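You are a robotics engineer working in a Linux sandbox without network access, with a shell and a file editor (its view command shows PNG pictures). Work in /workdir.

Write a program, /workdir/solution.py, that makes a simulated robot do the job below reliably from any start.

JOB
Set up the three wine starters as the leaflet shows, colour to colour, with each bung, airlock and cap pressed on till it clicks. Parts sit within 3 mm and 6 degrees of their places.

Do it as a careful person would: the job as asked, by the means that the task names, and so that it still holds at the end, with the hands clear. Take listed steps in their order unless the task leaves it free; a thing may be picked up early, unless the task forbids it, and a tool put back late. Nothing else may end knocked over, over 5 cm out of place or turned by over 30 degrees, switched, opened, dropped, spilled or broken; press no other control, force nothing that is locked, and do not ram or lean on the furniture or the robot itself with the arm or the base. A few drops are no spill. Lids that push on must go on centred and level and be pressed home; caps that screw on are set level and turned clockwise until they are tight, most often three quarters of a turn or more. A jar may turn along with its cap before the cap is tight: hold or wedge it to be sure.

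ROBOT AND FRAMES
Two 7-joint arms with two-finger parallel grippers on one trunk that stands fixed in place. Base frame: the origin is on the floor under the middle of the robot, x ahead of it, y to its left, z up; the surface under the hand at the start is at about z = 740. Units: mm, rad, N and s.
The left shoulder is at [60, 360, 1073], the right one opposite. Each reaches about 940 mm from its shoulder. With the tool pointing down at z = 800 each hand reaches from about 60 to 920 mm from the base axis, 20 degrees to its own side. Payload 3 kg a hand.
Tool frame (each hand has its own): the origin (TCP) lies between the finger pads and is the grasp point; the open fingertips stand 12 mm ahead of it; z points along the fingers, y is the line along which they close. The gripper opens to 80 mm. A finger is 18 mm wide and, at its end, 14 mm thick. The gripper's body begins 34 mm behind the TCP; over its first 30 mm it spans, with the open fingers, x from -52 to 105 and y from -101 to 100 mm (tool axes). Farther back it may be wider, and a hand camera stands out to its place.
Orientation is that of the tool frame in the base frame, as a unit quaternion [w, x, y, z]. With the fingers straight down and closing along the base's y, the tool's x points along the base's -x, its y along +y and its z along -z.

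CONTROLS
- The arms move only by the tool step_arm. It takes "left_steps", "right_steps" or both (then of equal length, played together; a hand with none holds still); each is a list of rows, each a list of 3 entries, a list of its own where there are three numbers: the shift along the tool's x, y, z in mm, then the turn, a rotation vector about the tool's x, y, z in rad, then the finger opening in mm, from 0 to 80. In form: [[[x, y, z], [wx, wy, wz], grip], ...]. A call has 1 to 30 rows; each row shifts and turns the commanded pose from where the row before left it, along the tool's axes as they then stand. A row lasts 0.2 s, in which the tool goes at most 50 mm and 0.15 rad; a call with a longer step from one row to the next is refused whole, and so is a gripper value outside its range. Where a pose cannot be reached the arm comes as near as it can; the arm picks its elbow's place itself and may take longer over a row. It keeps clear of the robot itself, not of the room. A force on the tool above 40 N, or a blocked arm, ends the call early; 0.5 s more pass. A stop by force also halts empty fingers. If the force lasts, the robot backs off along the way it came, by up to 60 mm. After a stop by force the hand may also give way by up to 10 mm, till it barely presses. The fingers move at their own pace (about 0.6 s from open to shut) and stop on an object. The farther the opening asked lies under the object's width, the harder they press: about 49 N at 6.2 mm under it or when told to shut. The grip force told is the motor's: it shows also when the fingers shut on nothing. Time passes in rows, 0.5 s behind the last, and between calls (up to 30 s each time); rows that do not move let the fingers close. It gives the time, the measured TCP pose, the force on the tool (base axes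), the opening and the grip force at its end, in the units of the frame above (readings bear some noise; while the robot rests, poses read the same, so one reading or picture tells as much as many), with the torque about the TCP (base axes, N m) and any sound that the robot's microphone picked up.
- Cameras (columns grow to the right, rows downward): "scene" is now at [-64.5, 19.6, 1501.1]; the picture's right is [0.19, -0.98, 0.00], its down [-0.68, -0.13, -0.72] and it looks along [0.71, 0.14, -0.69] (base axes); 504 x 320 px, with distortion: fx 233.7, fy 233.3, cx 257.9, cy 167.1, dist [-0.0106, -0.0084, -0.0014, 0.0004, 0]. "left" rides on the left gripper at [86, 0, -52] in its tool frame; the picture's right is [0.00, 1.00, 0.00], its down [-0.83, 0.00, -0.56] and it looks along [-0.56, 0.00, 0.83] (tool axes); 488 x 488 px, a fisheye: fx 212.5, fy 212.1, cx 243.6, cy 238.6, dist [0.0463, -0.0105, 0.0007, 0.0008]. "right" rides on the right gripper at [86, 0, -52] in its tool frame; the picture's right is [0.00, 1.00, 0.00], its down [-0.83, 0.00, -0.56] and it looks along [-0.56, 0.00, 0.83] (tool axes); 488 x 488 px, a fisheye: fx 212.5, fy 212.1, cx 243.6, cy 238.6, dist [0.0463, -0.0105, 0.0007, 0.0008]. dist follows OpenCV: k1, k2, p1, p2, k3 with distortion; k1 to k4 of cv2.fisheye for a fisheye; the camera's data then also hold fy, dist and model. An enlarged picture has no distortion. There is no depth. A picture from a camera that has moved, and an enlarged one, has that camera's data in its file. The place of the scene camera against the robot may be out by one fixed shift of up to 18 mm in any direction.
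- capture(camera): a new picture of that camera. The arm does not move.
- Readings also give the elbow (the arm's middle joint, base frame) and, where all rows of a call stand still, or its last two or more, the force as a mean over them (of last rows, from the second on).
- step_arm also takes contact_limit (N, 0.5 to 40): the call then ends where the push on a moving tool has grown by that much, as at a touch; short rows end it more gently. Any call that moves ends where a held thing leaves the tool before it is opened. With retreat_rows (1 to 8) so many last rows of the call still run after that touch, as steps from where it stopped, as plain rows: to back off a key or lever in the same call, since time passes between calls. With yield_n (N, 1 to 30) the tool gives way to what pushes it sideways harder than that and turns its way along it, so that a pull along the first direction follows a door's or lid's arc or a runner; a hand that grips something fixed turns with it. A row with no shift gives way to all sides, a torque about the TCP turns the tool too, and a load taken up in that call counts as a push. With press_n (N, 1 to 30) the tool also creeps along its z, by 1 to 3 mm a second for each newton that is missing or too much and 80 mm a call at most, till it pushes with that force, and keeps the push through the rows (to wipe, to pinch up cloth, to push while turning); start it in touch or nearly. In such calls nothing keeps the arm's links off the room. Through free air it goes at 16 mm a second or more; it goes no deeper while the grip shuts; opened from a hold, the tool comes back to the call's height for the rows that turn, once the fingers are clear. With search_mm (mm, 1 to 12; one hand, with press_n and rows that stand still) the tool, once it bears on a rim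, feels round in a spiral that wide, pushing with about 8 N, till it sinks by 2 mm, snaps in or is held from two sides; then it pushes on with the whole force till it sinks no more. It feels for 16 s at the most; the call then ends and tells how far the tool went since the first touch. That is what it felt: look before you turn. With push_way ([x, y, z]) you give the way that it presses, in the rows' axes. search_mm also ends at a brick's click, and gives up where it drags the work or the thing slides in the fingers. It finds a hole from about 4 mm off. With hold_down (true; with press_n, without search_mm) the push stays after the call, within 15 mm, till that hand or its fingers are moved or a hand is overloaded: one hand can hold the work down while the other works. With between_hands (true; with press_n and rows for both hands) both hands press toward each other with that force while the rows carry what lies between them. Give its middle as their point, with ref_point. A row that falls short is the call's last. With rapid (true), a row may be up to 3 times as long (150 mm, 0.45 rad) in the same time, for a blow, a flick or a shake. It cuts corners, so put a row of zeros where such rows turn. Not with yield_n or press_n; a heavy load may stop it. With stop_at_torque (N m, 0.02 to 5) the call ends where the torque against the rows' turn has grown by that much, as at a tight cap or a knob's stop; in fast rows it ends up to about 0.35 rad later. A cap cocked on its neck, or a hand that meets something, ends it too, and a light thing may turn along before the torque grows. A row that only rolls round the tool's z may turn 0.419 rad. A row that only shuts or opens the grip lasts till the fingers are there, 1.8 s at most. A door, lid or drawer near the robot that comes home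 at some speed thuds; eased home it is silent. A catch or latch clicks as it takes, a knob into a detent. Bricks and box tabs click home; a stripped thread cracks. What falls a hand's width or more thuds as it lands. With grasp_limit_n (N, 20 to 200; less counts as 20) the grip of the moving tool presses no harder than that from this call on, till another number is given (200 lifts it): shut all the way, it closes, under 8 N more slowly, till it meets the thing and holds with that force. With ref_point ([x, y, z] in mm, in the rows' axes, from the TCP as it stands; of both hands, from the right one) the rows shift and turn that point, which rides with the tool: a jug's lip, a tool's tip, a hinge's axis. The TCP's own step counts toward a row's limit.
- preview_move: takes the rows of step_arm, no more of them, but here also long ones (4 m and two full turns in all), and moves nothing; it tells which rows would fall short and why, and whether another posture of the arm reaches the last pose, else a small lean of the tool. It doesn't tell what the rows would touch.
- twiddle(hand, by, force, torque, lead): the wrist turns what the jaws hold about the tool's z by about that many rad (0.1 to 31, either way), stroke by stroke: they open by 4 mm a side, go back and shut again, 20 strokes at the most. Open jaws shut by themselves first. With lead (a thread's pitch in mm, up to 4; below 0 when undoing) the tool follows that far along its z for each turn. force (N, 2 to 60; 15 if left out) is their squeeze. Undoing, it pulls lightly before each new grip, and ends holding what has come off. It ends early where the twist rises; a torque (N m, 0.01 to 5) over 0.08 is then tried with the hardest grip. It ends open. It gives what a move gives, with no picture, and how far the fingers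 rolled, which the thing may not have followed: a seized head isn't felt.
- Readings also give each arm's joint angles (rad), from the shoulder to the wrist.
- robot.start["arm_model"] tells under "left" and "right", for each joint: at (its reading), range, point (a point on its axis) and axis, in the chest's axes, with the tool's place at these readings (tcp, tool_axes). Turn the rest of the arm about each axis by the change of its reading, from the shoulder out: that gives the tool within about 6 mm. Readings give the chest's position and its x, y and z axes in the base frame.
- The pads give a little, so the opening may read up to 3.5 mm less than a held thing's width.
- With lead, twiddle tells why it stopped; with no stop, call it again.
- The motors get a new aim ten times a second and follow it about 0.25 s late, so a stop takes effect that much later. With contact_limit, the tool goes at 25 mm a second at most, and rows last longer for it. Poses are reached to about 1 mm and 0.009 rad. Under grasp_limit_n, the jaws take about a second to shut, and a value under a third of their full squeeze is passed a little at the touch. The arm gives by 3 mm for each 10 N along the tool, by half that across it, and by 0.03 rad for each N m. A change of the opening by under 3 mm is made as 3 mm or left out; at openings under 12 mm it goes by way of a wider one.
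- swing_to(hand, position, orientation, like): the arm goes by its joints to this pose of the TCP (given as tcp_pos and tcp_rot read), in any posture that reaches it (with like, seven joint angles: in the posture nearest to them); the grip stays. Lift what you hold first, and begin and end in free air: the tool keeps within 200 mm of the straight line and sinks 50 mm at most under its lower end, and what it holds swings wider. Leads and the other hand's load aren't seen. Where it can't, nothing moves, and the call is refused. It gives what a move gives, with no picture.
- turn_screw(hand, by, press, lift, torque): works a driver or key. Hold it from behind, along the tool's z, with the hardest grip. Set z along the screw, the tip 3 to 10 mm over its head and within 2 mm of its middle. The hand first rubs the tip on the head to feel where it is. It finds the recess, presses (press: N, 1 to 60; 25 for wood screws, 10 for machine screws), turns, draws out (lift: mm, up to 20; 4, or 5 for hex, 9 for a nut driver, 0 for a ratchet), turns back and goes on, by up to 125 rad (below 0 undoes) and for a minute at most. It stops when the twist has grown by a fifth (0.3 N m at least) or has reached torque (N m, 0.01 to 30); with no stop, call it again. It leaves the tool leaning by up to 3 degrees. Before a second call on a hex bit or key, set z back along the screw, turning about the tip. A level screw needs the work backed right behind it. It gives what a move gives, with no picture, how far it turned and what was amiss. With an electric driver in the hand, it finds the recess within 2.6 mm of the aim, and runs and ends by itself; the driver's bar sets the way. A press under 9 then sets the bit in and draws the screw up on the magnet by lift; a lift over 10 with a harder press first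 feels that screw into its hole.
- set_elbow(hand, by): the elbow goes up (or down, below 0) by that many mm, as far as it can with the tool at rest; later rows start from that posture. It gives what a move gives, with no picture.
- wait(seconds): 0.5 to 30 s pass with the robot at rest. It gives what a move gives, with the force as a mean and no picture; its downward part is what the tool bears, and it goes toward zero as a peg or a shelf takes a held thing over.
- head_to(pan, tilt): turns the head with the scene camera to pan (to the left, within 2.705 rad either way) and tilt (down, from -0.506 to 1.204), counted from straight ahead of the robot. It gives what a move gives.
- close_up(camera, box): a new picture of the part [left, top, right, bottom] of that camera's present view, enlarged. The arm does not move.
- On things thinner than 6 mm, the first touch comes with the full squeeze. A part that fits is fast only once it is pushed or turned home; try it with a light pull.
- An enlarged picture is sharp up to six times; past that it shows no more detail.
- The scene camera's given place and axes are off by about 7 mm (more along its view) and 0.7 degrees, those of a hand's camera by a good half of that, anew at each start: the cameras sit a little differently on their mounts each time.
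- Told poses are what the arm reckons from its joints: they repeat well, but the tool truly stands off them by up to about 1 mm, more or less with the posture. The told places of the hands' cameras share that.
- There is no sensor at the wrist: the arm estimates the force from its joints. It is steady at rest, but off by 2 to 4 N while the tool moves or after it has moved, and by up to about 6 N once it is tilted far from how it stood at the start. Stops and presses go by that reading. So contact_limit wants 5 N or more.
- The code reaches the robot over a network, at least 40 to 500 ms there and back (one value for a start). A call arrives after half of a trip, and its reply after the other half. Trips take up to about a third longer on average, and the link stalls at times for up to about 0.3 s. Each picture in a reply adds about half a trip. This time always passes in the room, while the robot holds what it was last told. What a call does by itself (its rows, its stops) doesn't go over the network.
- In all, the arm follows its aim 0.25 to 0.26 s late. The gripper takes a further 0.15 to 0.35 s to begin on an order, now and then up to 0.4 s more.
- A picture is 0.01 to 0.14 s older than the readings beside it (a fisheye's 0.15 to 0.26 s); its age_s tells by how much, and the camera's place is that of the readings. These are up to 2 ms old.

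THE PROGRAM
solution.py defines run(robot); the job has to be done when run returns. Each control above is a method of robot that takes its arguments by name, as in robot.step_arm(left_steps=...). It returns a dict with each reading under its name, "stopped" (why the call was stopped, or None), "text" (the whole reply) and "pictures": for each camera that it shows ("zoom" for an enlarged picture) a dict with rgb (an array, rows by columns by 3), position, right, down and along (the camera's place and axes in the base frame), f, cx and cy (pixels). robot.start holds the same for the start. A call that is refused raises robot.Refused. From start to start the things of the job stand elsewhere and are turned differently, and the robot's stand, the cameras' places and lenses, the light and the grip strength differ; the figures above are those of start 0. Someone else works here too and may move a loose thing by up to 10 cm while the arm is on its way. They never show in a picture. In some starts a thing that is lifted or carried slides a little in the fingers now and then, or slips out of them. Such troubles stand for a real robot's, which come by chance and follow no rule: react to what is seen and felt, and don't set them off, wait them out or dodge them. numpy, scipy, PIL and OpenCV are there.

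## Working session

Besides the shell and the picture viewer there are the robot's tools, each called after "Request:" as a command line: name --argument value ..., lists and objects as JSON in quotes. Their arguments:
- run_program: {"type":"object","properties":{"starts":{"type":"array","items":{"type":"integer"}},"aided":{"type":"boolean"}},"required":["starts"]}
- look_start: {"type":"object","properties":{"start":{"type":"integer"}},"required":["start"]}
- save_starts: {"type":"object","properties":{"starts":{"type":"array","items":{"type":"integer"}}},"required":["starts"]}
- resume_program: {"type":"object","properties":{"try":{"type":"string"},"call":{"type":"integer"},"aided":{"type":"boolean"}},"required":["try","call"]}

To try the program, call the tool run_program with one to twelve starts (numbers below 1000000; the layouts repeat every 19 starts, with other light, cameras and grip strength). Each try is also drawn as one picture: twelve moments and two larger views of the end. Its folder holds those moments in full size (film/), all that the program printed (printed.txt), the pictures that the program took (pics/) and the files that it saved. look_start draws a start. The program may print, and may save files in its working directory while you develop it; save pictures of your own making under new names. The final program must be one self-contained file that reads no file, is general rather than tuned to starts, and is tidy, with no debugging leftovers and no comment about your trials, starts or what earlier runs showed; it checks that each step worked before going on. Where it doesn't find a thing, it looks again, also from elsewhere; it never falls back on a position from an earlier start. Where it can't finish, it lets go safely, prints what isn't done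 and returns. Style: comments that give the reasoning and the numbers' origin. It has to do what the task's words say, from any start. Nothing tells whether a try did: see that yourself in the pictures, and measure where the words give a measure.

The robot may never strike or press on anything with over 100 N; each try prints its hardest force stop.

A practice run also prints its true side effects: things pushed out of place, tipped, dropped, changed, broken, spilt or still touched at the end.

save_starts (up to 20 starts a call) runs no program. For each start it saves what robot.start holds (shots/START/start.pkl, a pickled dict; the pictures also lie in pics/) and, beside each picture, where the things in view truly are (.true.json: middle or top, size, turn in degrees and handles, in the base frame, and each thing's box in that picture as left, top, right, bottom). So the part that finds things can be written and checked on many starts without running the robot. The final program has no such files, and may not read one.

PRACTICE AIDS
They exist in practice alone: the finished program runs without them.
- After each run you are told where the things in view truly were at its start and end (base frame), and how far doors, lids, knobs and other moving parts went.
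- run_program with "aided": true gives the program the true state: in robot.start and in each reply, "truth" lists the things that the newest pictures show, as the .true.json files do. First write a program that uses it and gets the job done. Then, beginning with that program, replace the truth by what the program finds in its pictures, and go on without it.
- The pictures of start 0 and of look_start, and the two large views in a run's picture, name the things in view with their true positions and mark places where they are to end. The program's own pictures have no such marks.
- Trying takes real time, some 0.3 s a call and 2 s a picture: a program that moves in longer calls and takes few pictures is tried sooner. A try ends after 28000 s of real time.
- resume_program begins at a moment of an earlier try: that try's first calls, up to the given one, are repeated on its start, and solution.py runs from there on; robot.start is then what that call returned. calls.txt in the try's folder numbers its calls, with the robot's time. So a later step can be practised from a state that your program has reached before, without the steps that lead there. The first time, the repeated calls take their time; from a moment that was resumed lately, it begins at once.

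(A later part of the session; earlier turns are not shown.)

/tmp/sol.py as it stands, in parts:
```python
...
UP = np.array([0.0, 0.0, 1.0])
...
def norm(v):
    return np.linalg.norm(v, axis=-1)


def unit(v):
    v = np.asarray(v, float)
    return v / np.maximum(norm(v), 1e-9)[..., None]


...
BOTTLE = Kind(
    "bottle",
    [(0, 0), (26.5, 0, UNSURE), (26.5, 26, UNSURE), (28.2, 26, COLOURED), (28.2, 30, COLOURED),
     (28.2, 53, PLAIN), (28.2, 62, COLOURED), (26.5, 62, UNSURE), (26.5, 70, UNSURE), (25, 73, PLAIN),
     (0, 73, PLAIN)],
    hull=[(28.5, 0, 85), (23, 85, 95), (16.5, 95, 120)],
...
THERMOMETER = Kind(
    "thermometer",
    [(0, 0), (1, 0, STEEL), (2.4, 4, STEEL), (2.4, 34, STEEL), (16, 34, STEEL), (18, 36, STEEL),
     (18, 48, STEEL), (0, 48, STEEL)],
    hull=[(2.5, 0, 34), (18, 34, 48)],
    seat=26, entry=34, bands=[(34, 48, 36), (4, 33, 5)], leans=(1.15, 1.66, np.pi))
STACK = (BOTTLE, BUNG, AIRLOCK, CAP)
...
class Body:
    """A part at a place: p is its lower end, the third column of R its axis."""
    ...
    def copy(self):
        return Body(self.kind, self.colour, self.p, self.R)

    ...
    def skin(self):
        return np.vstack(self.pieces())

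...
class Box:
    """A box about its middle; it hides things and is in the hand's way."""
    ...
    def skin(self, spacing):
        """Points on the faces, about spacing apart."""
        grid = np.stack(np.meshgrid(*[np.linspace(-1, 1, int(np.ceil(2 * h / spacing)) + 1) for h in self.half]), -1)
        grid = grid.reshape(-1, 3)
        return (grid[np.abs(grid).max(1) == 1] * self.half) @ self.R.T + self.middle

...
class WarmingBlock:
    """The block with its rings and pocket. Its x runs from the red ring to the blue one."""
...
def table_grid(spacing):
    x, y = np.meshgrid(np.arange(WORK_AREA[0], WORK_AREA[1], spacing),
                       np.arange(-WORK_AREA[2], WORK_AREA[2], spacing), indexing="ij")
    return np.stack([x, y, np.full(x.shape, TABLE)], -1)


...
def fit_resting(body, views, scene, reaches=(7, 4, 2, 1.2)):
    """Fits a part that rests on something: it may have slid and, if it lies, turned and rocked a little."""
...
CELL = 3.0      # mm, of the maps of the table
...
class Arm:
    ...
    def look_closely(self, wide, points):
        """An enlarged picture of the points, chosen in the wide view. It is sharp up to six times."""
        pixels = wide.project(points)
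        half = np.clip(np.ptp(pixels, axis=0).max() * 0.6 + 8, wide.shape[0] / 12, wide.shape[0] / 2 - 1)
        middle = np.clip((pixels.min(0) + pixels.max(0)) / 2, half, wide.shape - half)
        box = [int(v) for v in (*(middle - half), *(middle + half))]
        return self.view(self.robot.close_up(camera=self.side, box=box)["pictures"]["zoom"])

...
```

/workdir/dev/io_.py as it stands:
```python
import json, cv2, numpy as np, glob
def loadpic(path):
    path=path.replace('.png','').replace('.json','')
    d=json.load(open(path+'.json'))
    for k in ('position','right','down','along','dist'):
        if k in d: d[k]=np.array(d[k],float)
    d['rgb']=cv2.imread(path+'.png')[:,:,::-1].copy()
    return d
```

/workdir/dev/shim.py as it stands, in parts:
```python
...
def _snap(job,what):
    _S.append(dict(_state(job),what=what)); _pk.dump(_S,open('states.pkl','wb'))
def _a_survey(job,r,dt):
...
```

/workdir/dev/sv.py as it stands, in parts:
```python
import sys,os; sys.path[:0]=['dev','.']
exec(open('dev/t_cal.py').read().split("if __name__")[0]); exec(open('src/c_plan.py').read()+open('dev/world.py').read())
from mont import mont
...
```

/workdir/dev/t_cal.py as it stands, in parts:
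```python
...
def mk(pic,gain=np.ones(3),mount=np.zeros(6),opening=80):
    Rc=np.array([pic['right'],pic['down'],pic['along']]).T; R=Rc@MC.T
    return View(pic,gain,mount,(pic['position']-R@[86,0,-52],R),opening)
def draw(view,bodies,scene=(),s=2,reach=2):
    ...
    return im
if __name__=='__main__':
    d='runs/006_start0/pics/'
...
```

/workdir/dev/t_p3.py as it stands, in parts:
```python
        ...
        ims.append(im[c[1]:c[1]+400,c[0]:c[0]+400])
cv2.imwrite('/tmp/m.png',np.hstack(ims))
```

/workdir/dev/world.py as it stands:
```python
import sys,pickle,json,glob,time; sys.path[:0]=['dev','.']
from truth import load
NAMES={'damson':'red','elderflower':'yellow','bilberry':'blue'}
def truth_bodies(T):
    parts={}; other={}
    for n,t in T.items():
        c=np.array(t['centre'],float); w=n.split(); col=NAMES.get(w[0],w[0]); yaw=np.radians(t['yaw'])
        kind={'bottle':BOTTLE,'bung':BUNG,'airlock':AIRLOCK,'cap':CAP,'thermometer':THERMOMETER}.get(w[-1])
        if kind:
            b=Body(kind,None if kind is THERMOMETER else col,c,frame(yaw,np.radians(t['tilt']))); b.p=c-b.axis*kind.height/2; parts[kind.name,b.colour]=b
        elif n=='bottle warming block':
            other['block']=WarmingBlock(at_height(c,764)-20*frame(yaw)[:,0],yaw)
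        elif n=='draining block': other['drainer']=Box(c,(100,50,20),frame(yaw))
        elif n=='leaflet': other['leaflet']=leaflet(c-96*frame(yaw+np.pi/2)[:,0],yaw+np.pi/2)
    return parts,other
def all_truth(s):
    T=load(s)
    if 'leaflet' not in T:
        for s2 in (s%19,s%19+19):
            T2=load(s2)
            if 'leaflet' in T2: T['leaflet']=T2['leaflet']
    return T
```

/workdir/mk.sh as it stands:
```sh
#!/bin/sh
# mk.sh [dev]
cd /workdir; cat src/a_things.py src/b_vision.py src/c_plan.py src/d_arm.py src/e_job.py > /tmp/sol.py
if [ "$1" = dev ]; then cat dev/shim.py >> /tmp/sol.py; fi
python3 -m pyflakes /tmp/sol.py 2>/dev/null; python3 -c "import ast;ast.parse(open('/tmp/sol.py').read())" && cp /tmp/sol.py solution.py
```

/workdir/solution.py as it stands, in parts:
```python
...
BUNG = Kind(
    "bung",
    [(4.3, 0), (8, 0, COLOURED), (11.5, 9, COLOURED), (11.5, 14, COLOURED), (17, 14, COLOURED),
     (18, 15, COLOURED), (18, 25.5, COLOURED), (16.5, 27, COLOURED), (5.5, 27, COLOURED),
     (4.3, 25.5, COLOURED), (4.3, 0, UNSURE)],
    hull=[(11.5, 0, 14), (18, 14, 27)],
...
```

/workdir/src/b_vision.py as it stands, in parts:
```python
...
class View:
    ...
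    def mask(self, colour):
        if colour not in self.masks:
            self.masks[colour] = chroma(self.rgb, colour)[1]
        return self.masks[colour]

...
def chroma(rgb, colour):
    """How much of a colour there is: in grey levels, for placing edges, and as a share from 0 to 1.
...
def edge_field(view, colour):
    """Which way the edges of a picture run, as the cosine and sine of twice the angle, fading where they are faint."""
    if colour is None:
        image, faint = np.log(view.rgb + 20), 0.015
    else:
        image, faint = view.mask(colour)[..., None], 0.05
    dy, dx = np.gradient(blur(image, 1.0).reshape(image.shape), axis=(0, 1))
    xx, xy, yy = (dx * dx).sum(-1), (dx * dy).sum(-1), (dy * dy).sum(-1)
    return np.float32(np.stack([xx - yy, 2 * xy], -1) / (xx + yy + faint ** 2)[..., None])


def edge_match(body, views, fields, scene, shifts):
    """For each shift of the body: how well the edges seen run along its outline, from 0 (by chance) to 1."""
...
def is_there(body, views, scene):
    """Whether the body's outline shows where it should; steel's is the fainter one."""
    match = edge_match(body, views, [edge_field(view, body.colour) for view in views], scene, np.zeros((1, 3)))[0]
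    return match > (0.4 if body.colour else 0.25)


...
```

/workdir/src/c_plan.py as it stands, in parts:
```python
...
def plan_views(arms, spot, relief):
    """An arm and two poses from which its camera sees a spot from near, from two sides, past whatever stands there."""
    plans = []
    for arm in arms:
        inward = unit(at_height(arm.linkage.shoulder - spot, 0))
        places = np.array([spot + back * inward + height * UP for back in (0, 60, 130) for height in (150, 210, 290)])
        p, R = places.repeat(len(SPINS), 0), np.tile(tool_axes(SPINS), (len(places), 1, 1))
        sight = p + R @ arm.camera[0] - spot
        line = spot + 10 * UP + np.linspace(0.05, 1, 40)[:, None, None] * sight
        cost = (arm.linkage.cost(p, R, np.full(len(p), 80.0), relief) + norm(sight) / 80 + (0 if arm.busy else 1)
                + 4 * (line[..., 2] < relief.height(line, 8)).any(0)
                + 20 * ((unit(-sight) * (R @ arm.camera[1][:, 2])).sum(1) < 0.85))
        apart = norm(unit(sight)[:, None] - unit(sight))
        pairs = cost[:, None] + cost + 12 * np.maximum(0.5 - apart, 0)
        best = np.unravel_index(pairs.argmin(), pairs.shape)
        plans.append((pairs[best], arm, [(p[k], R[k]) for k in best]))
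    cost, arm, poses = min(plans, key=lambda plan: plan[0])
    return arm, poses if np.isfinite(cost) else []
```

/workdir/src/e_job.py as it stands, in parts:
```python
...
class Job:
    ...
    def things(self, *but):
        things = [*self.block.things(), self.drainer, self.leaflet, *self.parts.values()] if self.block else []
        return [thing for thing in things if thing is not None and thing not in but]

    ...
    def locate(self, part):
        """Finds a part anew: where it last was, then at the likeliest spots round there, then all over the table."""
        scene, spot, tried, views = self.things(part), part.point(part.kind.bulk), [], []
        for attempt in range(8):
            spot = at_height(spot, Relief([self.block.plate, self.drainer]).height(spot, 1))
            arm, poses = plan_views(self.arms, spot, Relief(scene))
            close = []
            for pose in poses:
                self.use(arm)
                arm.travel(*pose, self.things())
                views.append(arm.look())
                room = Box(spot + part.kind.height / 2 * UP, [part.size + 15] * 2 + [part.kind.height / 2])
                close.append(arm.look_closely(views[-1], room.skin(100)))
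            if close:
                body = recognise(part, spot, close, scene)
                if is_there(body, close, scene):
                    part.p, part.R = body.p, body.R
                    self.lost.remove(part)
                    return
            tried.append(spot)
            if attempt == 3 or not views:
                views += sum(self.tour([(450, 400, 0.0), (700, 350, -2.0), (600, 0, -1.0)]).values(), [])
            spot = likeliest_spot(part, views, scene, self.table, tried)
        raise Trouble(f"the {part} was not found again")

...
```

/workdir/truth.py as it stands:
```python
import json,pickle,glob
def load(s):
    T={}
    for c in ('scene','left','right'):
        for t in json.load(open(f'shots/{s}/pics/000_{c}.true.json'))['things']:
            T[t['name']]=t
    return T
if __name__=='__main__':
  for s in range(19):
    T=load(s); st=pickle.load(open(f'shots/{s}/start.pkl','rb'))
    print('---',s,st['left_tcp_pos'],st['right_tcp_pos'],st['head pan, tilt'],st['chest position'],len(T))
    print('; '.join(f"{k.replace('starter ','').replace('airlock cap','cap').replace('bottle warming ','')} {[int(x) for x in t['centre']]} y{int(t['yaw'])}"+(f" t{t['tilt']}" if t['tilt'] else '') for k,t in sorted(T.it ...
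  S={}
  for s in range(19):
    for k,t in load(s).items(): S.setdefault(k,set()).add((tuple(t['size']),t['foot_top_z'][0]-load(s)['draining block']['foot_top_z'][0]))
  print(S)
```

```bash
cd /workdir; cut -c1-220 runs/011_start0/log.txt; for s in 5 8 16; do grep -A6 '=====' runs/011_start$s/log.txt | cut -c1-200; done; ls runs/011_start0/pics | grep zoom.png | head -3
```

```text
  16   28.1     fit_block 0.96 1828 moved [ 1.6 -1.1  0. ]
  26   49.9     fit_block 0.98 1590 moved [-0.6 -0.2  0. ]
  26   49.9 survey cpu 10 block [619.9 153.1 764. ] -92.4 [[-1.885, 1.873, 3.764, 0.007, 0.002, 0.007], [1.805, -2.68, 4.42, 0.004, 0.003, -0.001]]
  26   49.9    red bung [ 598.5 -183.9  779.5] lean 0.0 err [0.5 0.1 0.5] tilt 0 age 0
  26   49.9    yellow bung [551.5 -90.6 779.5] lean 0.0 err [0.5 0.4 0.5] tilt 0 age 0
  26   49.9    blue bung [ 574.9 -137.4  779.5] lean 0.0 err [-0.1  0.6  0.5] tilt 0 age 0
  26   49.9    red cap [717.2 250.8 748. ] lean 0.0 err [0.2 0.8 0. ] tilt 0 age 0
  26   49.9    yellow cap [809.6 488.3 748. ] lean 0.0 err [-0.4  1.3  0. ] tilt 0 age 0
  26   49.9    blue cap [785.9 331.8 748. ] lean 0.0 err [-0.1  0.8  0. ] tilt 0 age 0
  26   49.9    red bottle [838.  177.3 800. ] lean 0.0 err [-1.   1.3  0. ] tilt 0 age 0
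  26   49.9    yellow bottle [624.3 452.5 800. ] lean 0.0 err [-0.7 -0.5  0. ] tilt 0 age 0
  26   49.9    blue bottle [734.8  86.4 800. ] lean 0.0 err [-1.2  1.4  0. ] tilt 0 age 0
  26   49.9    red airlock [ 624.  -112.6  799. ] lean 0.0 err [-1.  -0.6  0. ] tilt 0 age 0
  26   49.9    yellow airlock [ 647.6 -159.2  799. ] lean 0.0 err [-0.4 -0.2  0. ] tilt 0 age 0
  26   49.9    blue airlock [600.6 -65.9 799. ] lean 0.0 err [-0.4  0.1  0. ] tilt 0 age 0
  26   49.9    thermometer [ 791. -137.  764.] lean 180.0 err [-12.  10.   0.] tilt 180 age 0
  26   49.9 ===== red bottle
  26   49.9 plan 0.39 left slant 10 h 114.4 w 32 spins [  0. 210.] to [623. 238. 764.] 0.0 cpu 0.5
  32   71.9     fit red bottle [  0.61 123.  ] moved [ 1.7 -0.3  0. ] 0.0
  32   71.9     is_there red bottle 0.36 False
  32   71.9 take TROUBLE the red bottle is not where it was
  40   86.3     fit red bottle [ 0. 73.] moved [0. 0. 0.] 0.0
  40   86.3     is_there red bottle 0.34 False
  48   98.5     fit red bottle [ 0.33 73.  ] moved [0.9 2.3 0. ] 0.0
  48   98.5     is_there red bottle 0.22 False
  56  114.3     fit red bottle [ 0. 62.] moved [0. 0. 0.] 0.0
  56  114.3     is_there red bottle 0.09 False
  64  132.0     fit red bottle [  0. 136.] moved [0. 0. 0.] 0.0
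  64  132.0     is_there red bottle 0.02 False
  94  191.7     fit red bottle [  0. 126.] moved [0. 0. 0.] 0.0
  94  191.7     is_there red bottle 0.01 False
 104  213.2     fit red bottle [  0. 129.] moved [0. 0. 0.] 0.0
 104  213.2     is_there red bottle 0.03 False
 112  229.5     fit red bottle [  0. 113.] moved [0. 0. 0.] 0.0
 112  229.5     is_there red bottle 0.01 False
 120  245.9     fit red bottle [  0. 115.] moved [0. 0. 0.] 0.0
 120  245.9     is_there red bottle 0.03 False
 120  245.9 locate TROUBLE the red bottle was not found again
 120  245.9 install TROUBLE the red bottle was not found again
  26   49.9 ===== red bottle
  26   49.9 plan 0.0 right slant 0 h 113.0 w 32 spins [0. 0.] to [476.  47. 764.] 0.0 cpu 0.7
  30   64.1     fit red bottle [  0.63 123.  ] moved [ 1.5 -0.2  0. ] 0.0
  30   64.1     is_there red bottle 0.38 False
  30   64.1 take TROUBLE the red bottle is not where it was
  39   77.8     fit red bottle [ 0. 58.] moved [0. 0. 0.] 0.0
  39   77.8     is_there red bottle 0.26 False
  26   43.9 ===== red bottle
  26   43.9 plan 0.32 left slant 5 h 113.7 w 32 spins [210. 210.] to [714. 189. 764.] 0.0 cpu 0.5
  32   67.0     fit red bottle [  0.62 122.  ] moved [0.5 0.2 0. ] 0.0
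  32   67.0     is_there red bottle 0.37 False
  32   67.0 take TROUBLE the red bottle is not where it was
  40   80.7     fit red bottle [ 0. 60.] moved [0. 0. 0.] 0.0
  40   80.7     is_there red bottle 0.23 False
  26   56.6 ===== red bottle
  26   56.6 plan 0.39 left slant 10 h 114.4 w 32 spins [340. 210.] to [484.  22. 764.] 0.0 cpu 0.5
  32   79.4     fit red bottle [  0.6 124. ] moved [0.8 0.5 0. ] 0.0
  32   79.4     is_there red bottle 0.36 False
  32   79.4 take TROUBLE the red bottle is not where it was
  40   96.0     fit red bottle [ 0. 77.] moved [0. 0. 0.] 0.0
  40   96.0     is_there red bottle 0.3 False
041_zoom.png
046_zoom.png
051_zoom.png
```

```bash
cd /workdir && cat > dev/rs.py <<'E'
import sys,os; sys.path[:0]=['dev','.']
exec(open('dev/t_cal.py').read().split("if __name__")[0]); exec(''.join(open(f'src/{n}.py').read() for n in('c_plan','d_arm','e_job'))+open('dev/world.py').read())
np.set_printoptions(linewidth=200,precision=2,suppress=True)
KINDS={k.name:k for k in (*STACK,THERMOMETER)}
class Run:
    def __init__(s,name):
        s.d=f'runs/{name}/'; s.S=pickle.load(open(s.d+'states.pkl','rb'))
        s.files=sorted(os.path.basename(f)[:-4] for f in glob.glob(s.d+'pics/*.png'))
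    def state(s,i):
        st=s.S[i]; j=Job.__new__(Job)
        j.parts={(KINDS[k],c):Body(KINDS[k],c,*v) for (k,c),v in st['parts'].items()}
        j.home=[j.parts[KINDS[k],c] for k,c in st['home']]; j.lost=[j.parts[KINDS[k],c] for k,c in st['lost']]
        j.block=WarmingBlock(*st['block']); j.drainer,j.leaflet=[Box(*b) for b in st['boxes']]
        sh=table_grid(CELL).shape[:2]; j.table=np.unpackbits(st['table'])[:sh[0]*sh[1]].reshape(sh)>0
        return j
    def view(s,f,opening=44,side=None):
        i=s.files.index(f)
        if side is None:
            side=next(x.split('_')[1] for x in s.files[i::-1] if x.split('_')[1] in('left','right'))
        a=s.S[0]['arms'][side=='right']
        return mk(loadpic(s.d+'pics/'+f),a['gain'],a['mount'],opening)
    def zooms(s): return [f for f in s.files if 'zoom' in f]
def sheet(ims,cols,w=480,out='/tmp/m.png'):
    ims=[cv2.resize(i,(w,w),interpolation=cv2.INTER_AREA) for i in ims]
    while len(ims)%cols: ims.append(ims[0]*0)
    cv2.imwrite(out,np.vstack([np.hstack(ims[i:i+cols]) for i in range(0,len(ims),cols)]))
E
cat > dev/t1.py <<'E'
exec(open('dev/rs.py').read())
r=Run('011_start0'); j=r.state(0); b=j.parts[BOTTLE,'red']; print(r.files[30:48])
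ims=[]
for k,f in enumerate(r.zooms()[:3]):
    v=r.view(f,42 if k==0 else 42); print(v.shape); fit_resting(b,[v],j.things(b)); ims.append(draw(v,[b],j.things(b),s=1))
sheet(ims,3,640)
E
python3 dev/t1.py; head -5 runs/011_start0/calls.txt | cut -c1-200; sed -n 28,34p runs/011_start0/calls.txt | cut -c1-200
```

```text
['081_zoom', '086_left', '090_left', '093_left', '099_right', '103_right', '106_right', '110_right', '111_zoom', '116_right', '117_zoom', '122_right', '123_zoom', '128_right', '129_zoom', '132_right', '133_zoom', '137_right']
[488 488]
[488 488]
[488 488]
1 1.1 s step_arm
2 4.1 s step_arm
3 5.4 s step_arm
4 5.7 s capture
5 7.0 s step_arm
28 65.9 s step_arm
29 70.7 s step_arm
30 71.9 s step_arm
31 72.2 s capture
32 72.6 s close_up
33 79.5 s step_arm
34 80.7 s step_arm
```

View /tmp/m.png

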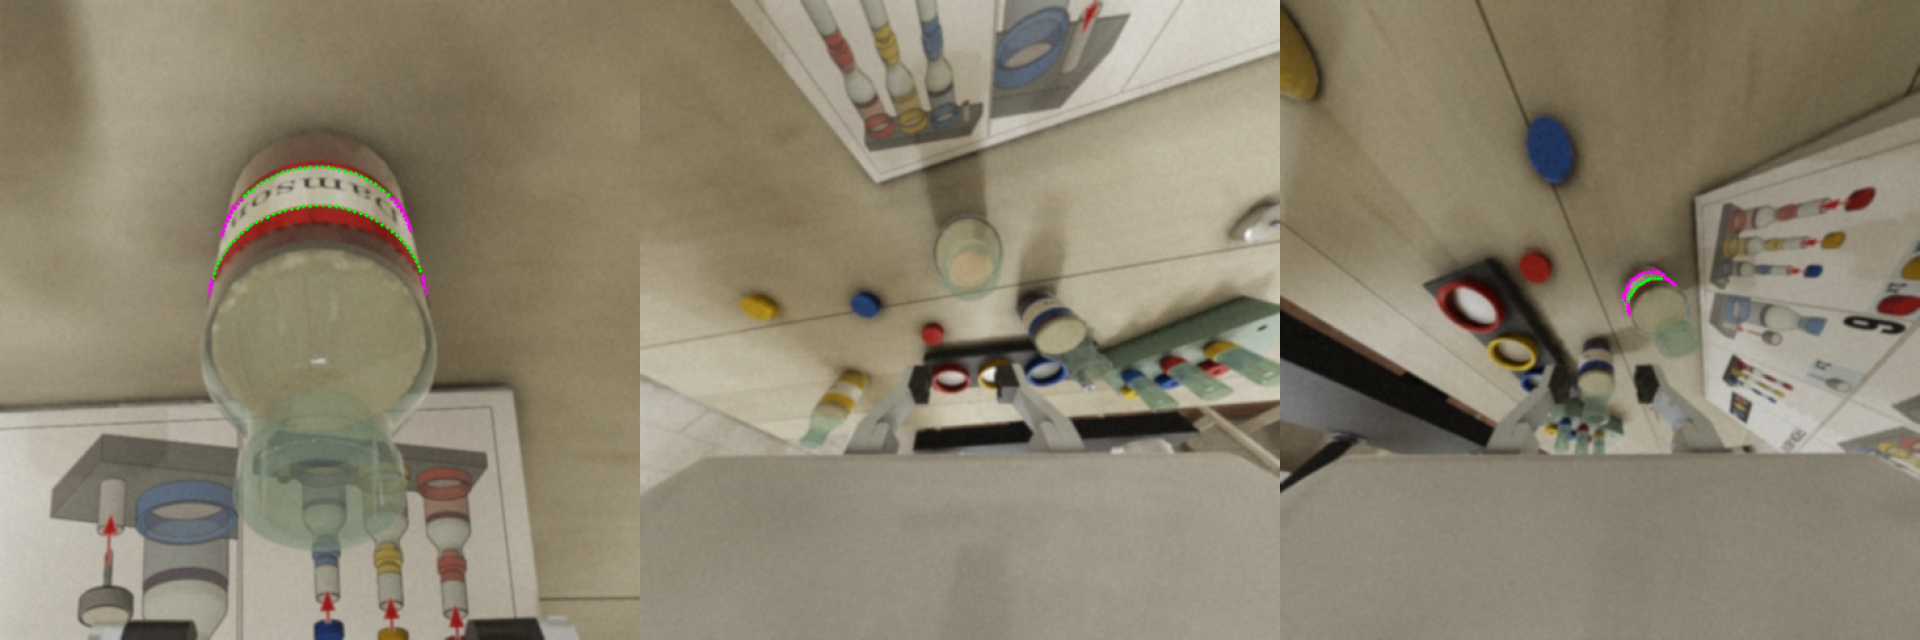

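```bash
cd /workdir && python3 - <<'E'
s=open('src/b_vision.py').read()
s=s.replace("""        image, faint = view.mask(colour)[..., None], 0.05
""","""        image, faint = np.maximum(chroma(view.rgb, colour)[0] / (view.rgb.max(-1) + 8), 0)[..., None], 0.02
""")
s=s.replace("return match > (0.4 if body.colour else 0.25)","return match > 0.25")
open('src/b_vision.py','w').write(s)
s=open('src/c_plan.py').read()
s=s.replace("""                + 20 * ((unit(-sight)""","""                + 4 * (unit(sight)[:, 2] > 0.8)      # from straight above, a bottle's label does not show
                + 20 * ((unit(-sight)""")
open('src/c_plan.py','w').write(s)
s=open('src/e_job.py').read()
s=s.replace("""                room = Box(spot + part.kind.height / 2 * UP, [part.size + 15] * 2 + [part.kind.height / 2])
                close.append(arm.look_closely(views[-1], room.skin(100)))
""","""                close.append(arm.look_closely(views[-1], Box(spot + 25 * UP, (45, 45, 25)).skin(100)))
""")
open('src/e_job.py','w').write(s)
E
cat > dev/t1.py <<'E'
exec(open('dev/rs.py').read())
for n in (0,5,8,16):
    r=Run(f'011_start{n}'); j=r.state(0); b=j.parts[BOTTLE,'red']
    v=r.view(r.zooms()[0],42); sc=j.things(b); sh=fit_resting(b,[v],sc); F=[edge_field(v,'red')]
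    out=[]
    for d in ((12,0),(-12,0),(0,12),(0,-12),(20,0),(0,25),(-30,0),(0,-40)):
        c=b.copy(); c.p[:2]+=d; s=fit_resting(c,[v],sc)[0]
        out.append((round(norm(c.p-b.p)),round(s,2),round(edge_match(c,[v],F,sc,np.zeros((1,3)))[0],2)))
    print(n,np.round(sh,2),edge_match(b,[v],F,sc,np.zeros((1,3))),' '.join(f'{a}:{s}/{m}' for a,s,m in out))
E
python3 dev/t1.py; ./mk.sh dev
```

```text
0 [  0.61 123.  ] [0.45] 14:0.2/0.15 10:0.17/0.1 0:0.61/0.45 0:0.61/0.45 15:0.18/0.15 25:0.0/-0.02 30:0.0/0.0 40:0.0/-0.05
5 [  0.63 123.  ] [0.44] 12:0.21/0.15 9:0.2/0.12 0:0.63/0.44 0:0.63/0.44 13:0.21/0.15 25:0.0/-0.02 30:0.0/-0.0 40:0.0/-0.05
8 [  0.62 122.  ] [0.43] 8:0.07/0.12 13:0.19/0.17 8:0.06/0.08 2:0.24/0.21 15:0.05/0.07 25:0.0/-0.04 30:0.0/0.01 40:0.0/-0.01
16 [  0.6 124. ] [0.44] 15:0.2/0.17 10:0.08/0.1 0:0.6/0.44 0:0.6/0.43 16:0.21/0.17 25:0.0/-0.05 30:0.0/0.0 40:0.0/-0.03
```

Request:
run_program --starts '[0,5,8]' --aided true

```text
start 0: the program ran to its end; ended at 422 s after 215 calls; force stops 0; side effects: none; picture: runs/012_start0/film.png
truly, at the start (base frame, mm): bottle warming block middle [619.0, 134.0, 770.0], turned -93.0 degrees; damson starter bottle middle [839.0, 176.0, 800.0], turned -88.0 degrees; elderflower starter bottle middle [625.0, 453.0, 800.0], turned -47.0 degrees; bilberry starter bottle middle [736.0, 85.0, 800.0], turned 55.0 degrees; dial thermometer middle [803.0, -147.0, 764.0], turned -101.0 degrees; red bung middle [598.0, -184.0, 779.0], turned -63.0 degrees; red airlock middle [625.0, -112.0, 799.0], turned -63.0 degrees; red airlock cap middle [717.0, 250.0, 748.0], turned -77.0 degrees; yellow bung middle [551.0, -91.0, 779.0], turned -63.0 degrees; yellow airlock middle [648.0,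 -159.0, 799.0], turned -63.0 degrees; yellow airlock cap middle [810.0, 487.0, 748.0], turned 164.0 degrees; blue bung middle [575.0, -138.0, 779.0], turned -63.0 degrees; blue airlock middle [601.0, -66.0, 799.0], turned -63.0 degrees; blue airlock cap middle [786.0, 331.0, 748.0], turned -72.0 degrees; draining block middle [612.0, -148.0, 760.0], turned -63.0 degrees
truly, at the end (base frame, mm): bottle warming block middle [619.0, 134.0, 770.0], turned -93.0 degrees; damson starter bottle middle [624.0, 238.0, 824.0], turned 123.0 degrees; elderflower starter bottle middle [619.0, 152.0, 824.0], turned -47.0 degrees; bilberry starter bottle middle [615.0, 67.0, 824.0], turned 54.0 degrees; dial thermometer middle [803.0, -147.0, 764.0], turned -101.0 degrees; red bung middle [603.0, -185.0, 779.0], turned -57.0 degrees; red airlock middle [627.0, -112.0, 799.0], turned -62.0 degrees; yellow bung middle [553.0, -93.0, 779.0], turned -62.0 degrees; yellow airlock middle [651.0, -158.0, 799.0], turned -62.0 degrees; yellow airlock cap middle [810.0, 487.0, 748.0], turned 164.0 degrees; blue bung middle [577.0, -138.0, 779.0], turned -62.0 degrees; blue airlock middle [602.0, -66.0, 799.0], turned -62.0 degrees; blue airlock cap middle [786.0, 331.0, 748.0], turned -72.0 degrees
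Trying again: the fingers closed to 26.9 mm on the red bung.
Trying again: the fingers closed to 27.4 mm on the red bung.
Trying again: the fingers closed to 27.7 mm on the red bung.
Trying again: the fingers closed to 27.4 mm on the red bung.
Trying again: the fingers closed to 27.4 mm on the red bung.
Trying again: the fingers closed to 27.2 mm on the red bung.
Trying again: the fingers closed to 27.2 mm on the red bung.
Trying again: the fingers closed to 27.7 mm on the red bung.
Stopped: the red bung could not be put in place.
Not done: red bung, yellow bung, blue bung, red cap, yellow cap, blue cap, red airlock, yellow airlock, blue airlock, thermometer

start 5: the program ran to its end; ended at 395 s after 220 calls; force stops 0; side effects: none; picture: runs/012_start5/film.png
truly, at the start (base frame, mm): bottle warming block middle [484.0, 150.0, 770.0], turned 85.0 degrees; damson starter bottle middle [629.0, 117.0, 800.0], turned 97.0 degrees; elderflower starter bottle middle [727.0, 423.0, 800.0], turned 124.0 degrees; bilberry starter bottle middle [553.0, 368.0, 800.0], turned 11.0 degrees; dial thermometer middle [537.0, -252.0, 764.0], turned -89.0 degrees; red bung middle [439.0, -243.0, 779.0], turned -97.0 degrees; red airlock middle [501.0, -198.0, 799.0], turned -97.0 degrees; red airlock cap middle [650.0, 431.0, 748.0], turned 172.0 degrees; yellow bung middle [451.0, -140.0, 779.0], turned -97.0 degrees; yellow airlock middle [494.0, -250.0, 799.0], turned -97.0 degrees; yellow airlock cap middle [573.0, 470.0, 748.0], turned -36.0 degrees; blue bung middle [445.0, -191.0, 779.0], turned -97.0 degrees; blue airlock middle [507.0, -146.0, 799.0], turned -97.0 degrees; blue airlock cap middle [672.0, 288.0, 748.0], turned -105.0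 degrees; draining block middle [470.0, -220.0, 760.0], turned -97.0 degrees; leaflet middle [874.0, 72.0, 873.0], turned -89.0 degrees
truly, at the end (base frame, mm): bottle warming block middle [484.0, 150.0, 770.0], turned 85.0 degrees; damson starter bottle middle [476.0, 46.0, 824.0], turned 97.0 degrees; elderflower starter bottle middle [482.0, 130.0, 824.0], turned 123.0 degrees; bilberry starter bottle middle [490.0, 216.0, 824.0], turned 12.0 degrees; dial thermometer middle [537.0, -252.0, 764.0], turned -89.0 degrees; red bung middle [439.0, -243.0, 779.0], turned -95.0 degrees; red airlock middle [501.0, -198.0, 799.0], turned -97.0 degrees; red airlock cap middle [650.0, 431.0, 748.0], turned 172.0 degrees; yellow bung middle [451.0, -140.0, 779.0], turned -97.0 degrees; yellow airlock middle [495.0, -250.0, 799.0], turned -97.0 degrees; yellow airlock cap middle [573.0, 470.0, 748.0], turned -36.0 degrees; blue bung middle [445.0, -191.0, 779.0], turned -97.0 degrees; blue airlock middle [507.0, -146.0, 799.0], turned -97.0 degrees; blue airlock cap middle [672.0, 288.0, 748.0], turned -105.0 degrees; draining block middle [470.0, -221.0, 760.0], turned -97.0 degrees
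Trying again: the fingers closed to 27.4 mm on the red bung.
Trying again: the fingers closed to 27.0 mm on the red bung.
Trying again: the fingers closed to 26.6 mm on the red bung.
Trying again: the fingers closed to 27.0 mm on the red bung.
Trying again: the fingers closed to 26.6 mm on the red bung.
Trying again: the fingers closed to 27.8 mm on the red bung.
Trying again: the fingers closed to 27.0 mm on the red bung.
Trying again: the fingers closed to 26.6 mm on the red bung.
Stopped: the red bung could not be put in place.
Not done: red bung, yellow bung, blue bung, red cap, yellow cap, blue cap, red airlock, yellow airlock, blue airlock, thermometer

start 8: the program ran to its end; ended at 159 s after 93 calls; force stops 0; side effects: none; picture: runs/012_start8/film.png
truly, at the start (base frame, mm): bottle warming block middle [619.0, 228.0, 770.0], turned 157.0 degrees; damson starter bottle middle [531.0, 430.0, 800.0], turned -3.0 degrees; elderflower starter bottle middle [706.0, 582.0, 800.0], turned -73.0 degrees; bilberry starter bottle middle [463.0, 510.0, 800.0], turned 177.0 degrees; dial thermometer middle [685.0, -108.0, 751.0], turned 164.0 degrees; red bung middle [572.0, -60.0, 779.0], turned -87.0 degrees; red airlock middle [625.0, -5.0, 799.0], turned -87.0 degrees; red airlock cap middle [377.0, 233.0, 748.0], turned 122.0 degrees; yellow bung middle [567.0, 44.0, 779.0], turned -87.0 degrees; yellow airlock middle [628.0, -57.0, 799.0], turned -87.0 degrees; yellow airlock cap middle [782.0, 402.0, 748.0], turned -163.0 degrees; blue bung middle [569.0, -8.0, 779.0], turned -87.0 degrees; blue airlock middle [623.0, 47.0, 799.0], turned -87.0 degrees; blue airlock cap middle [659.0, 405.0, 748.0], turned -83.0 degrees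; draining block middle [599.0, -33.0, 760.0], turned -87.0 degrees
truly, at the end (base frame, mm): bottle warming block middle [619.0, 228.0, 770.0], turned 157.0 degrees; damson starter bottle middle [715.0, 189.0, 824.0], turned -2.0 degrees; elderflower starter bottle middle [636.0, 220.0, 824.0], turned -74.0 degrees; bilberry starter bottle middle [557.0, 255.0, 824.0], turned -173.0 degrees; dial thermometer middle [685.0, -108.0, 751.0], turned 164.0 degrees; red bung middle [572.0, -60.0, 779.0], turned -87.0 degrees; red airlock middle [625.0, -5.0, 799.0], turned -87.0 degrees; red airlock cap middle [377.0, 233.0, 748.0], turned 122.0 degrees; yellow bung middle [567.0, 44.0, 779.0], turned -87.0 degrees; yellow airlock middle [628.0, -57.0, 799.0], turned -87.0 degrees; yellow airlock cap middle [782.0, 402.0, 748.0], turned -163.0 degrees; blue bung middle [569.0, -8.0, 779.0], turned -87.0 degrees; blue airlock middle [623.0, 47.0, 799.0], turned -87.0 degrees; blue airlock cap middle [659.0, 405.0, 748.0], turned -83.0 degrees
Trying again: the left hand did not get there: out of reach.
Trying again: the left hand did not get there: out of reach.
Trying again: the left hand did not get there: out of reach.
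Trying again: the left hand did not get there: out of reach.
Trying again: the left hand did not get there: out of reach.
Trying again: the left hand did not get there: out of reach.
Trying again: the left hand did not get there: out of reach.
Trying again: the left hand did not get there: out of reach.
Stopped: the red bung could not be put in place.
Not done: red bung, yellow bung, blue bung, red cap, yellow cap, blue cap, red airlock, yellow airlock, blue airlock, thermometer
```

```bash
cd /workdir; sed -n '/===== red bottle/,/===== yellow/p' runs/012_start0/log.txt | cut -c1-170; grep -A8 '===== red bung' runs/012_start{0,5,8}/log.txt | cut -d- -f2- | cut -c1-170; python3 - <<'E'
import pickle,re
print(open('/workdir/runs/012_start8/calls.txt').read()[-300:])
E
```

```text
  26   49.8 ===== red bottle
  26   49.8 plan 0.39 left slant 10 h 114.4 w 32 spins [  0. 210.] to [623. 238. 764.] 0.0 cpu 0.5
  32   71.8     fit red bottle [  0.64 122.  ] moved [1.7 0.1 0. ] 0.0
  32   71.8     is_there red bottle 0.46 True
  35   77.5     fit red bottle [  0.6 124. ] moved [-0.3 -0.3  0. ] 0.0
  35   77.5     is_there red bottle 0.4 True
  36   79.9 taken [839.6 177.6 800. ] lean 0.0 err [1.6 0.6 0. ] tilt 1 age 0 w 33.0
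  40   87.9     fit red bottle [  0.71 120.  ] moved [ 0.3 -0.8 -0.9] 0.8
  40   87.9     is_there red bottle 0.44 True
  40   87.9     fit_block 0.92 433 moved [0.8 0.4 0. ]
  41   90.0 aimed [623.6 236.8 859.7] lean 0.2 err [-0.4 -2.2 -1.3] tilt 1 age 0 goal [624.4 238.7 764. ]
  42   93.6    [step_arm lim=6.0] stop=stopped in row 13 (left hand): the force on the tool changed by as muc heard=None F=[0.1, -1.5, -4.4] z=878.4 w=33.0
  42   93.6 lowered True [623.8 237.5 823.2] lean 0.2 err [-0.2 -1.5 -0.8] tilt 1 age 0 over -0.8
  46   97.1     fit red bottle [  0.83 112.  ] moved [0.4 0.2 0. ] 0.0
  46   97.1     is_there red bottle 0.65 True
  46   97.1 put [624.4 238.7 824. ] lean 0.0 err [0.4 0.7 0. ] tilt 0 age 0
  46   97.1 installed red bottle cpu 1
  46   97.1 ===== yellow bottle
runs/012_start0/log.txt:  82  156.9 ===== red bung
  82  156.9 plan 1.34 left slant 5 h 28.7 w 36 spins [250. 210.] to [623. 238. 870.] 0.0 cpu 0.5
  86  165.3     fit red bung [ 0.98 93.  ] moved [1.5 1.5 0. ] 0.0
  86  165.3     is_there red bung 0.62 True
  89  171.1     fit red bung [ 0.46 91.  ] moved [0.5 2.1 0. ] 0.0
  89  171.1     is_there red bung 0.34 True
  90  173.5 take TROUBLE the fingers closed to 26.9 mm on the red bung
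  99  190.9     fit red bung [  1. 182.] moved [-0.6 -0.3  0. ] 0.0
  99  190.9     fit red bung [  0.88 190.  ] moved [-0.7 -0.1  0. ] 0.0
-
runs/012_start5/log.txt:  83  150.1 ===== red bung
  83  150.1 plan 0.67 left slant 20 h 30.4 w 36 spins [220. 210.] to [475.  47. 870.] 0.0 cpu 0.4
  87  156.7     fit red bung [ 0.98 96.  ] moved [0.6 0.8 0. ] 0.0
  87  156.7     is_there red bung 0.63 True
  90  162.2     fit red bung [ 0.99 94.  ] moved [0.3 0.5 0. ] 0.0
  90  162.2     is_there red bung 0.68 True
  91  164.6 take TROUBLE the fingers closed to 27.4 mm on the red bung
 101  182.5     fit red bung [  0.95 184.  ] moved [0.8 0.1 0. ] 0.0
 101  182.5     fit red bung [  0.75 190.  ] moved [0.8 0.4 0. ] 0.0
-
runs/012_start8/log.txt:  83  139.3 ===== red bung
  83  139.3 plan 0.67 left slant 20 h 30.4 w 36 spins [230. 210.] to [715. 189. 870.] 0.0 cpu 0.5
  84  142.9 take TROUBLE the left hand did not get there: out of reach
  84  142.9 plan 0.67 left slant 20 h 30.4 w 36 spins [230. 210.] to [715. 189. 870.] 0.0 cpu 0.5
  85  144.4 take TROUBLE the left hand did not get there: out of reach
  85  144.4 plan 0.67 left slant 20 h 30.4 w 36 spins [230. 210.] to [715. 189. 870.] 0.0 cpu 0.5
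  86  145.8 take TROUBLE the left hand did not get there: out of reach
  86  145.8 plan 0.67 left slant 20 h 30.4 w 36 spins [230. 210.] to [715. 189. 870.] 0.0 cpu 0.5
  87  147.3 take TROUBLE the left hand did not get there: out of reach

79 136.5 s step_arm
80 138.0 s step_arm
81 139.3 s step_arm
82 139.4 s capture
83 139.5 s close_up
84 142.9 s step_arm
85 144.4 s step_arm
86 145.8 s step_arm
87 147.3 s step_arm
88 148.8 s step_arm
89 150.2 s step_arm
90 151.7 s step_arm
91 153.2 s step_arm
92 158.4 s step_arm
93 159.3 s step_arm
```

```bash
cd /workdir && ls runs/007_start0 runs/012_start8 runs/012_start8/film | tr '\n' ' '; grep -n -i "grip\|shut" runs/007_start0/solution.py 2>/dev/null | head -20; ls dev; cat > dev/t1.py <<'E'
exec(open('dev/rs.py').read())
r=Run('012_start5'); z=r.zooms(); print(r.files[-200:][:0],z[:14])
E
python3 dev/t1.py
```

```text
runs/007_start0: calls.txt film film.png log.pkl pics printed.txt solution.py  runs/012_start8: calls.txt film film.png log.txt pics printed.txt solution.py states.pkl  runs/012_start8/film: 00_0s.png 01_15s.png 02_28s.png 03_40s.png 04_65s.png 05_76s.png 06_92s.png 07_103s.png 08_118s.png 09_132s.png 10_147s.png 11_159s.png 21:        s.robot = robot; s.r = dict(robot.start); s.grip={'left':80,'right':80}; s.log=[]; s.pics=dict(robot.start['pictures'])
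31:    def rows(s, h, way, step=40, turn=0.14, grip=None):
33:        if grip is not None: s.grip[h]=grip
39:                rows.append([(R.T@d).tolist(), (w/n).tolist(), s.grip[h]]); R = R@rotv(w/n)
42:    def move(s, h, way, step=40, turn=0.14, grip=None, **kw):
43:        rows = s.rows(h, way, step, turn, grip)
48:        print('  ',h,'stop',r['stopped'],'err', np.round(p-way[-1][0],1), 'F', s.r[h+'_wrist_force'], 'w', s.r[h+'_grip_width'], s.r[h+'_grip_force'])
67:            r=s.call('step_arm',**{h+'_steps':[[(R.T@[0,0,-d]).tolist(),[0,0,0],s.grip[h]]]})
68:            print('     creep',r[h+'_tcp_pos'],r[h+'_wrist_force'],r[h+'_grip_width'],r['stopped'],s.extra(r))
71:        print('     ',r['time'],r[h+'_tcp_pos'],r[h+'_wrist_force'],r[h+'_grip_width'],r['stopped'],s.extra(r))
79:    b.move(h,[(Z(P,1000),R),(Z(P,900),R)],grip=60); b.zoom(h,Z(P,800),70)
81:    b.move(h,[(Z(P,848),R)],grip=0)
85:    b.move(h,[b.pose(h)],grip=60); b.move(h,[(Z(ring,940),R)]); b.zoom(h,Z(ring,830),70); b.tr('elderflower starter bottle')
89:    b.move(h,[(Z(P,1000),tool_rot(0)),(G+[0,0,70],R)],grip=46); b.zoom(h,Z(P,790),50)
91:    b.move(h,[(G,R)],grip=0)
98:    b.move(h,[b.pose(h)],grip=50); b.move(h,[(Z(ring,950),R2)]); b.zoom(h,Z(ring,880),55); b.tr('yellow bung','elderflower starter bottle')
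100:    b.move(h,[(Z(ring,1000),R2),(Z(P,1000),R),(Z(P,880),R)],grip=46); b.zoom(h,Z(P,810),50)
102:    b.move(h,[(Z(P,824),R)],grip=0)
109:    b.move(h,[b.pose(h)],grip=50); b.move(h,[(Z(ring,1000),R)]); b.zoom(h,Z(ring,915),55); b.tr('yellow airlock','yellow bung')
112:    b.move(h,[(Z(P,1000),R),(Z(P,810),R)],grip=56); b.zoom(h,Z(P,750),40)
base.py
e1.py
e2.py
e3.py
e4.py
io_.py
m1.py
m2.py
m3.py
m4.py
m5.py
rs.py
shim.py
sv.py
t1.py
t_cal.py
t_inv.py
t_j.py
t_l.py
t_m.py
t_p.py
t_p2.py
t_p3.py
t_plan.py
t_plan2.py
t_s.py
t_w.py
vis0.py
world.py
[] ['038_zoom', '048_zoom', '055_zoom', '063_zoom', '073_zoom', '080_zoom', '085_zoom', '095_zoom', '103_zoom', '108_zoom', '120_zoom', '124_zoom', '129_zoom', '140_zoom']
```

```bash
cd /workdir && sed -n 86,98p runs/007_start0/solution.py | cut -c1-220; cat > dev/t1.py <<'E'
exec(open('dev/rs.py').read())
r=Run('012_start5'); j=r.state(0); b=j.parts[BUNG,'red']; i=r.files.index('108_zoom'); print(r.files[i:i+6])
ims=[]
for f in r.files[i:i+4]:
    v=r.view(f,46)
    if 'zoom' in f: fit_resting(b,[v],j.things(b)); ims.append(draw(v,[b],j.things(b),s=1))
    else: ims.append(draw(v,[b],j.things(b),s=3)[450:1050,430:1030])
ims.append(cv2.imread('runs/012_start8/film/10_147s.png'))
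sheet(ims,4,480)
E
python3 dev/t1.py
```

```text
    b.move(h,[(Z(ring,1000),R),([500,450,1050],R)])
    h='right'; P=T['yellow bung']; R=tool_rot(np.radians(27-35),-0.44); back=-R[:,2]
    G=Z(P,797)+back*0
    b.move(h,[(Z(P,1000),tool_rot(0)),(G+[0,0,70],R)],grip=46); b.zoom(h,Z(P,790),50)
    b.rep(h,b.move(h,[(G,R)],step=5,contact_limit=6)); b.zoom(h,Z(P,790),40)
    b.move(h,[(G,R)],grip=0)
    b.move(h,[(G+[0,0,50],R)]); b.zoom(h,Z(P,835),35); b.tr('yellow bung')
    R2=tool_rot(np.radians(0),-0.44)
    b.move(h,[(G+[0,0,150],R),(Z(ring,950),R2),(Z(ring,925),R2)]); b.zoom(h,Z(ring,890),55); b.tr('yellow bung')
    b.rep(h,b.move(h,[(Z(ring,895),R2)],step=3,contact_limit=5))
    b.creep(h,1.5,12)
    b.zoom(h,Z(ring,880),55); b.tr('yellow bung','elderflower starter bottle')
    b.move(h,[b.pose(h)],grip=50); b.move(h,[(Z(ring,950),R2)]); b.zoom(h,Z(ring,880),55); b.tr('yellow bung','elderflower starter bottle')
['108_zoom', '111_left', '119_left', '120_zoom', '123_left', '124_zoom']
```

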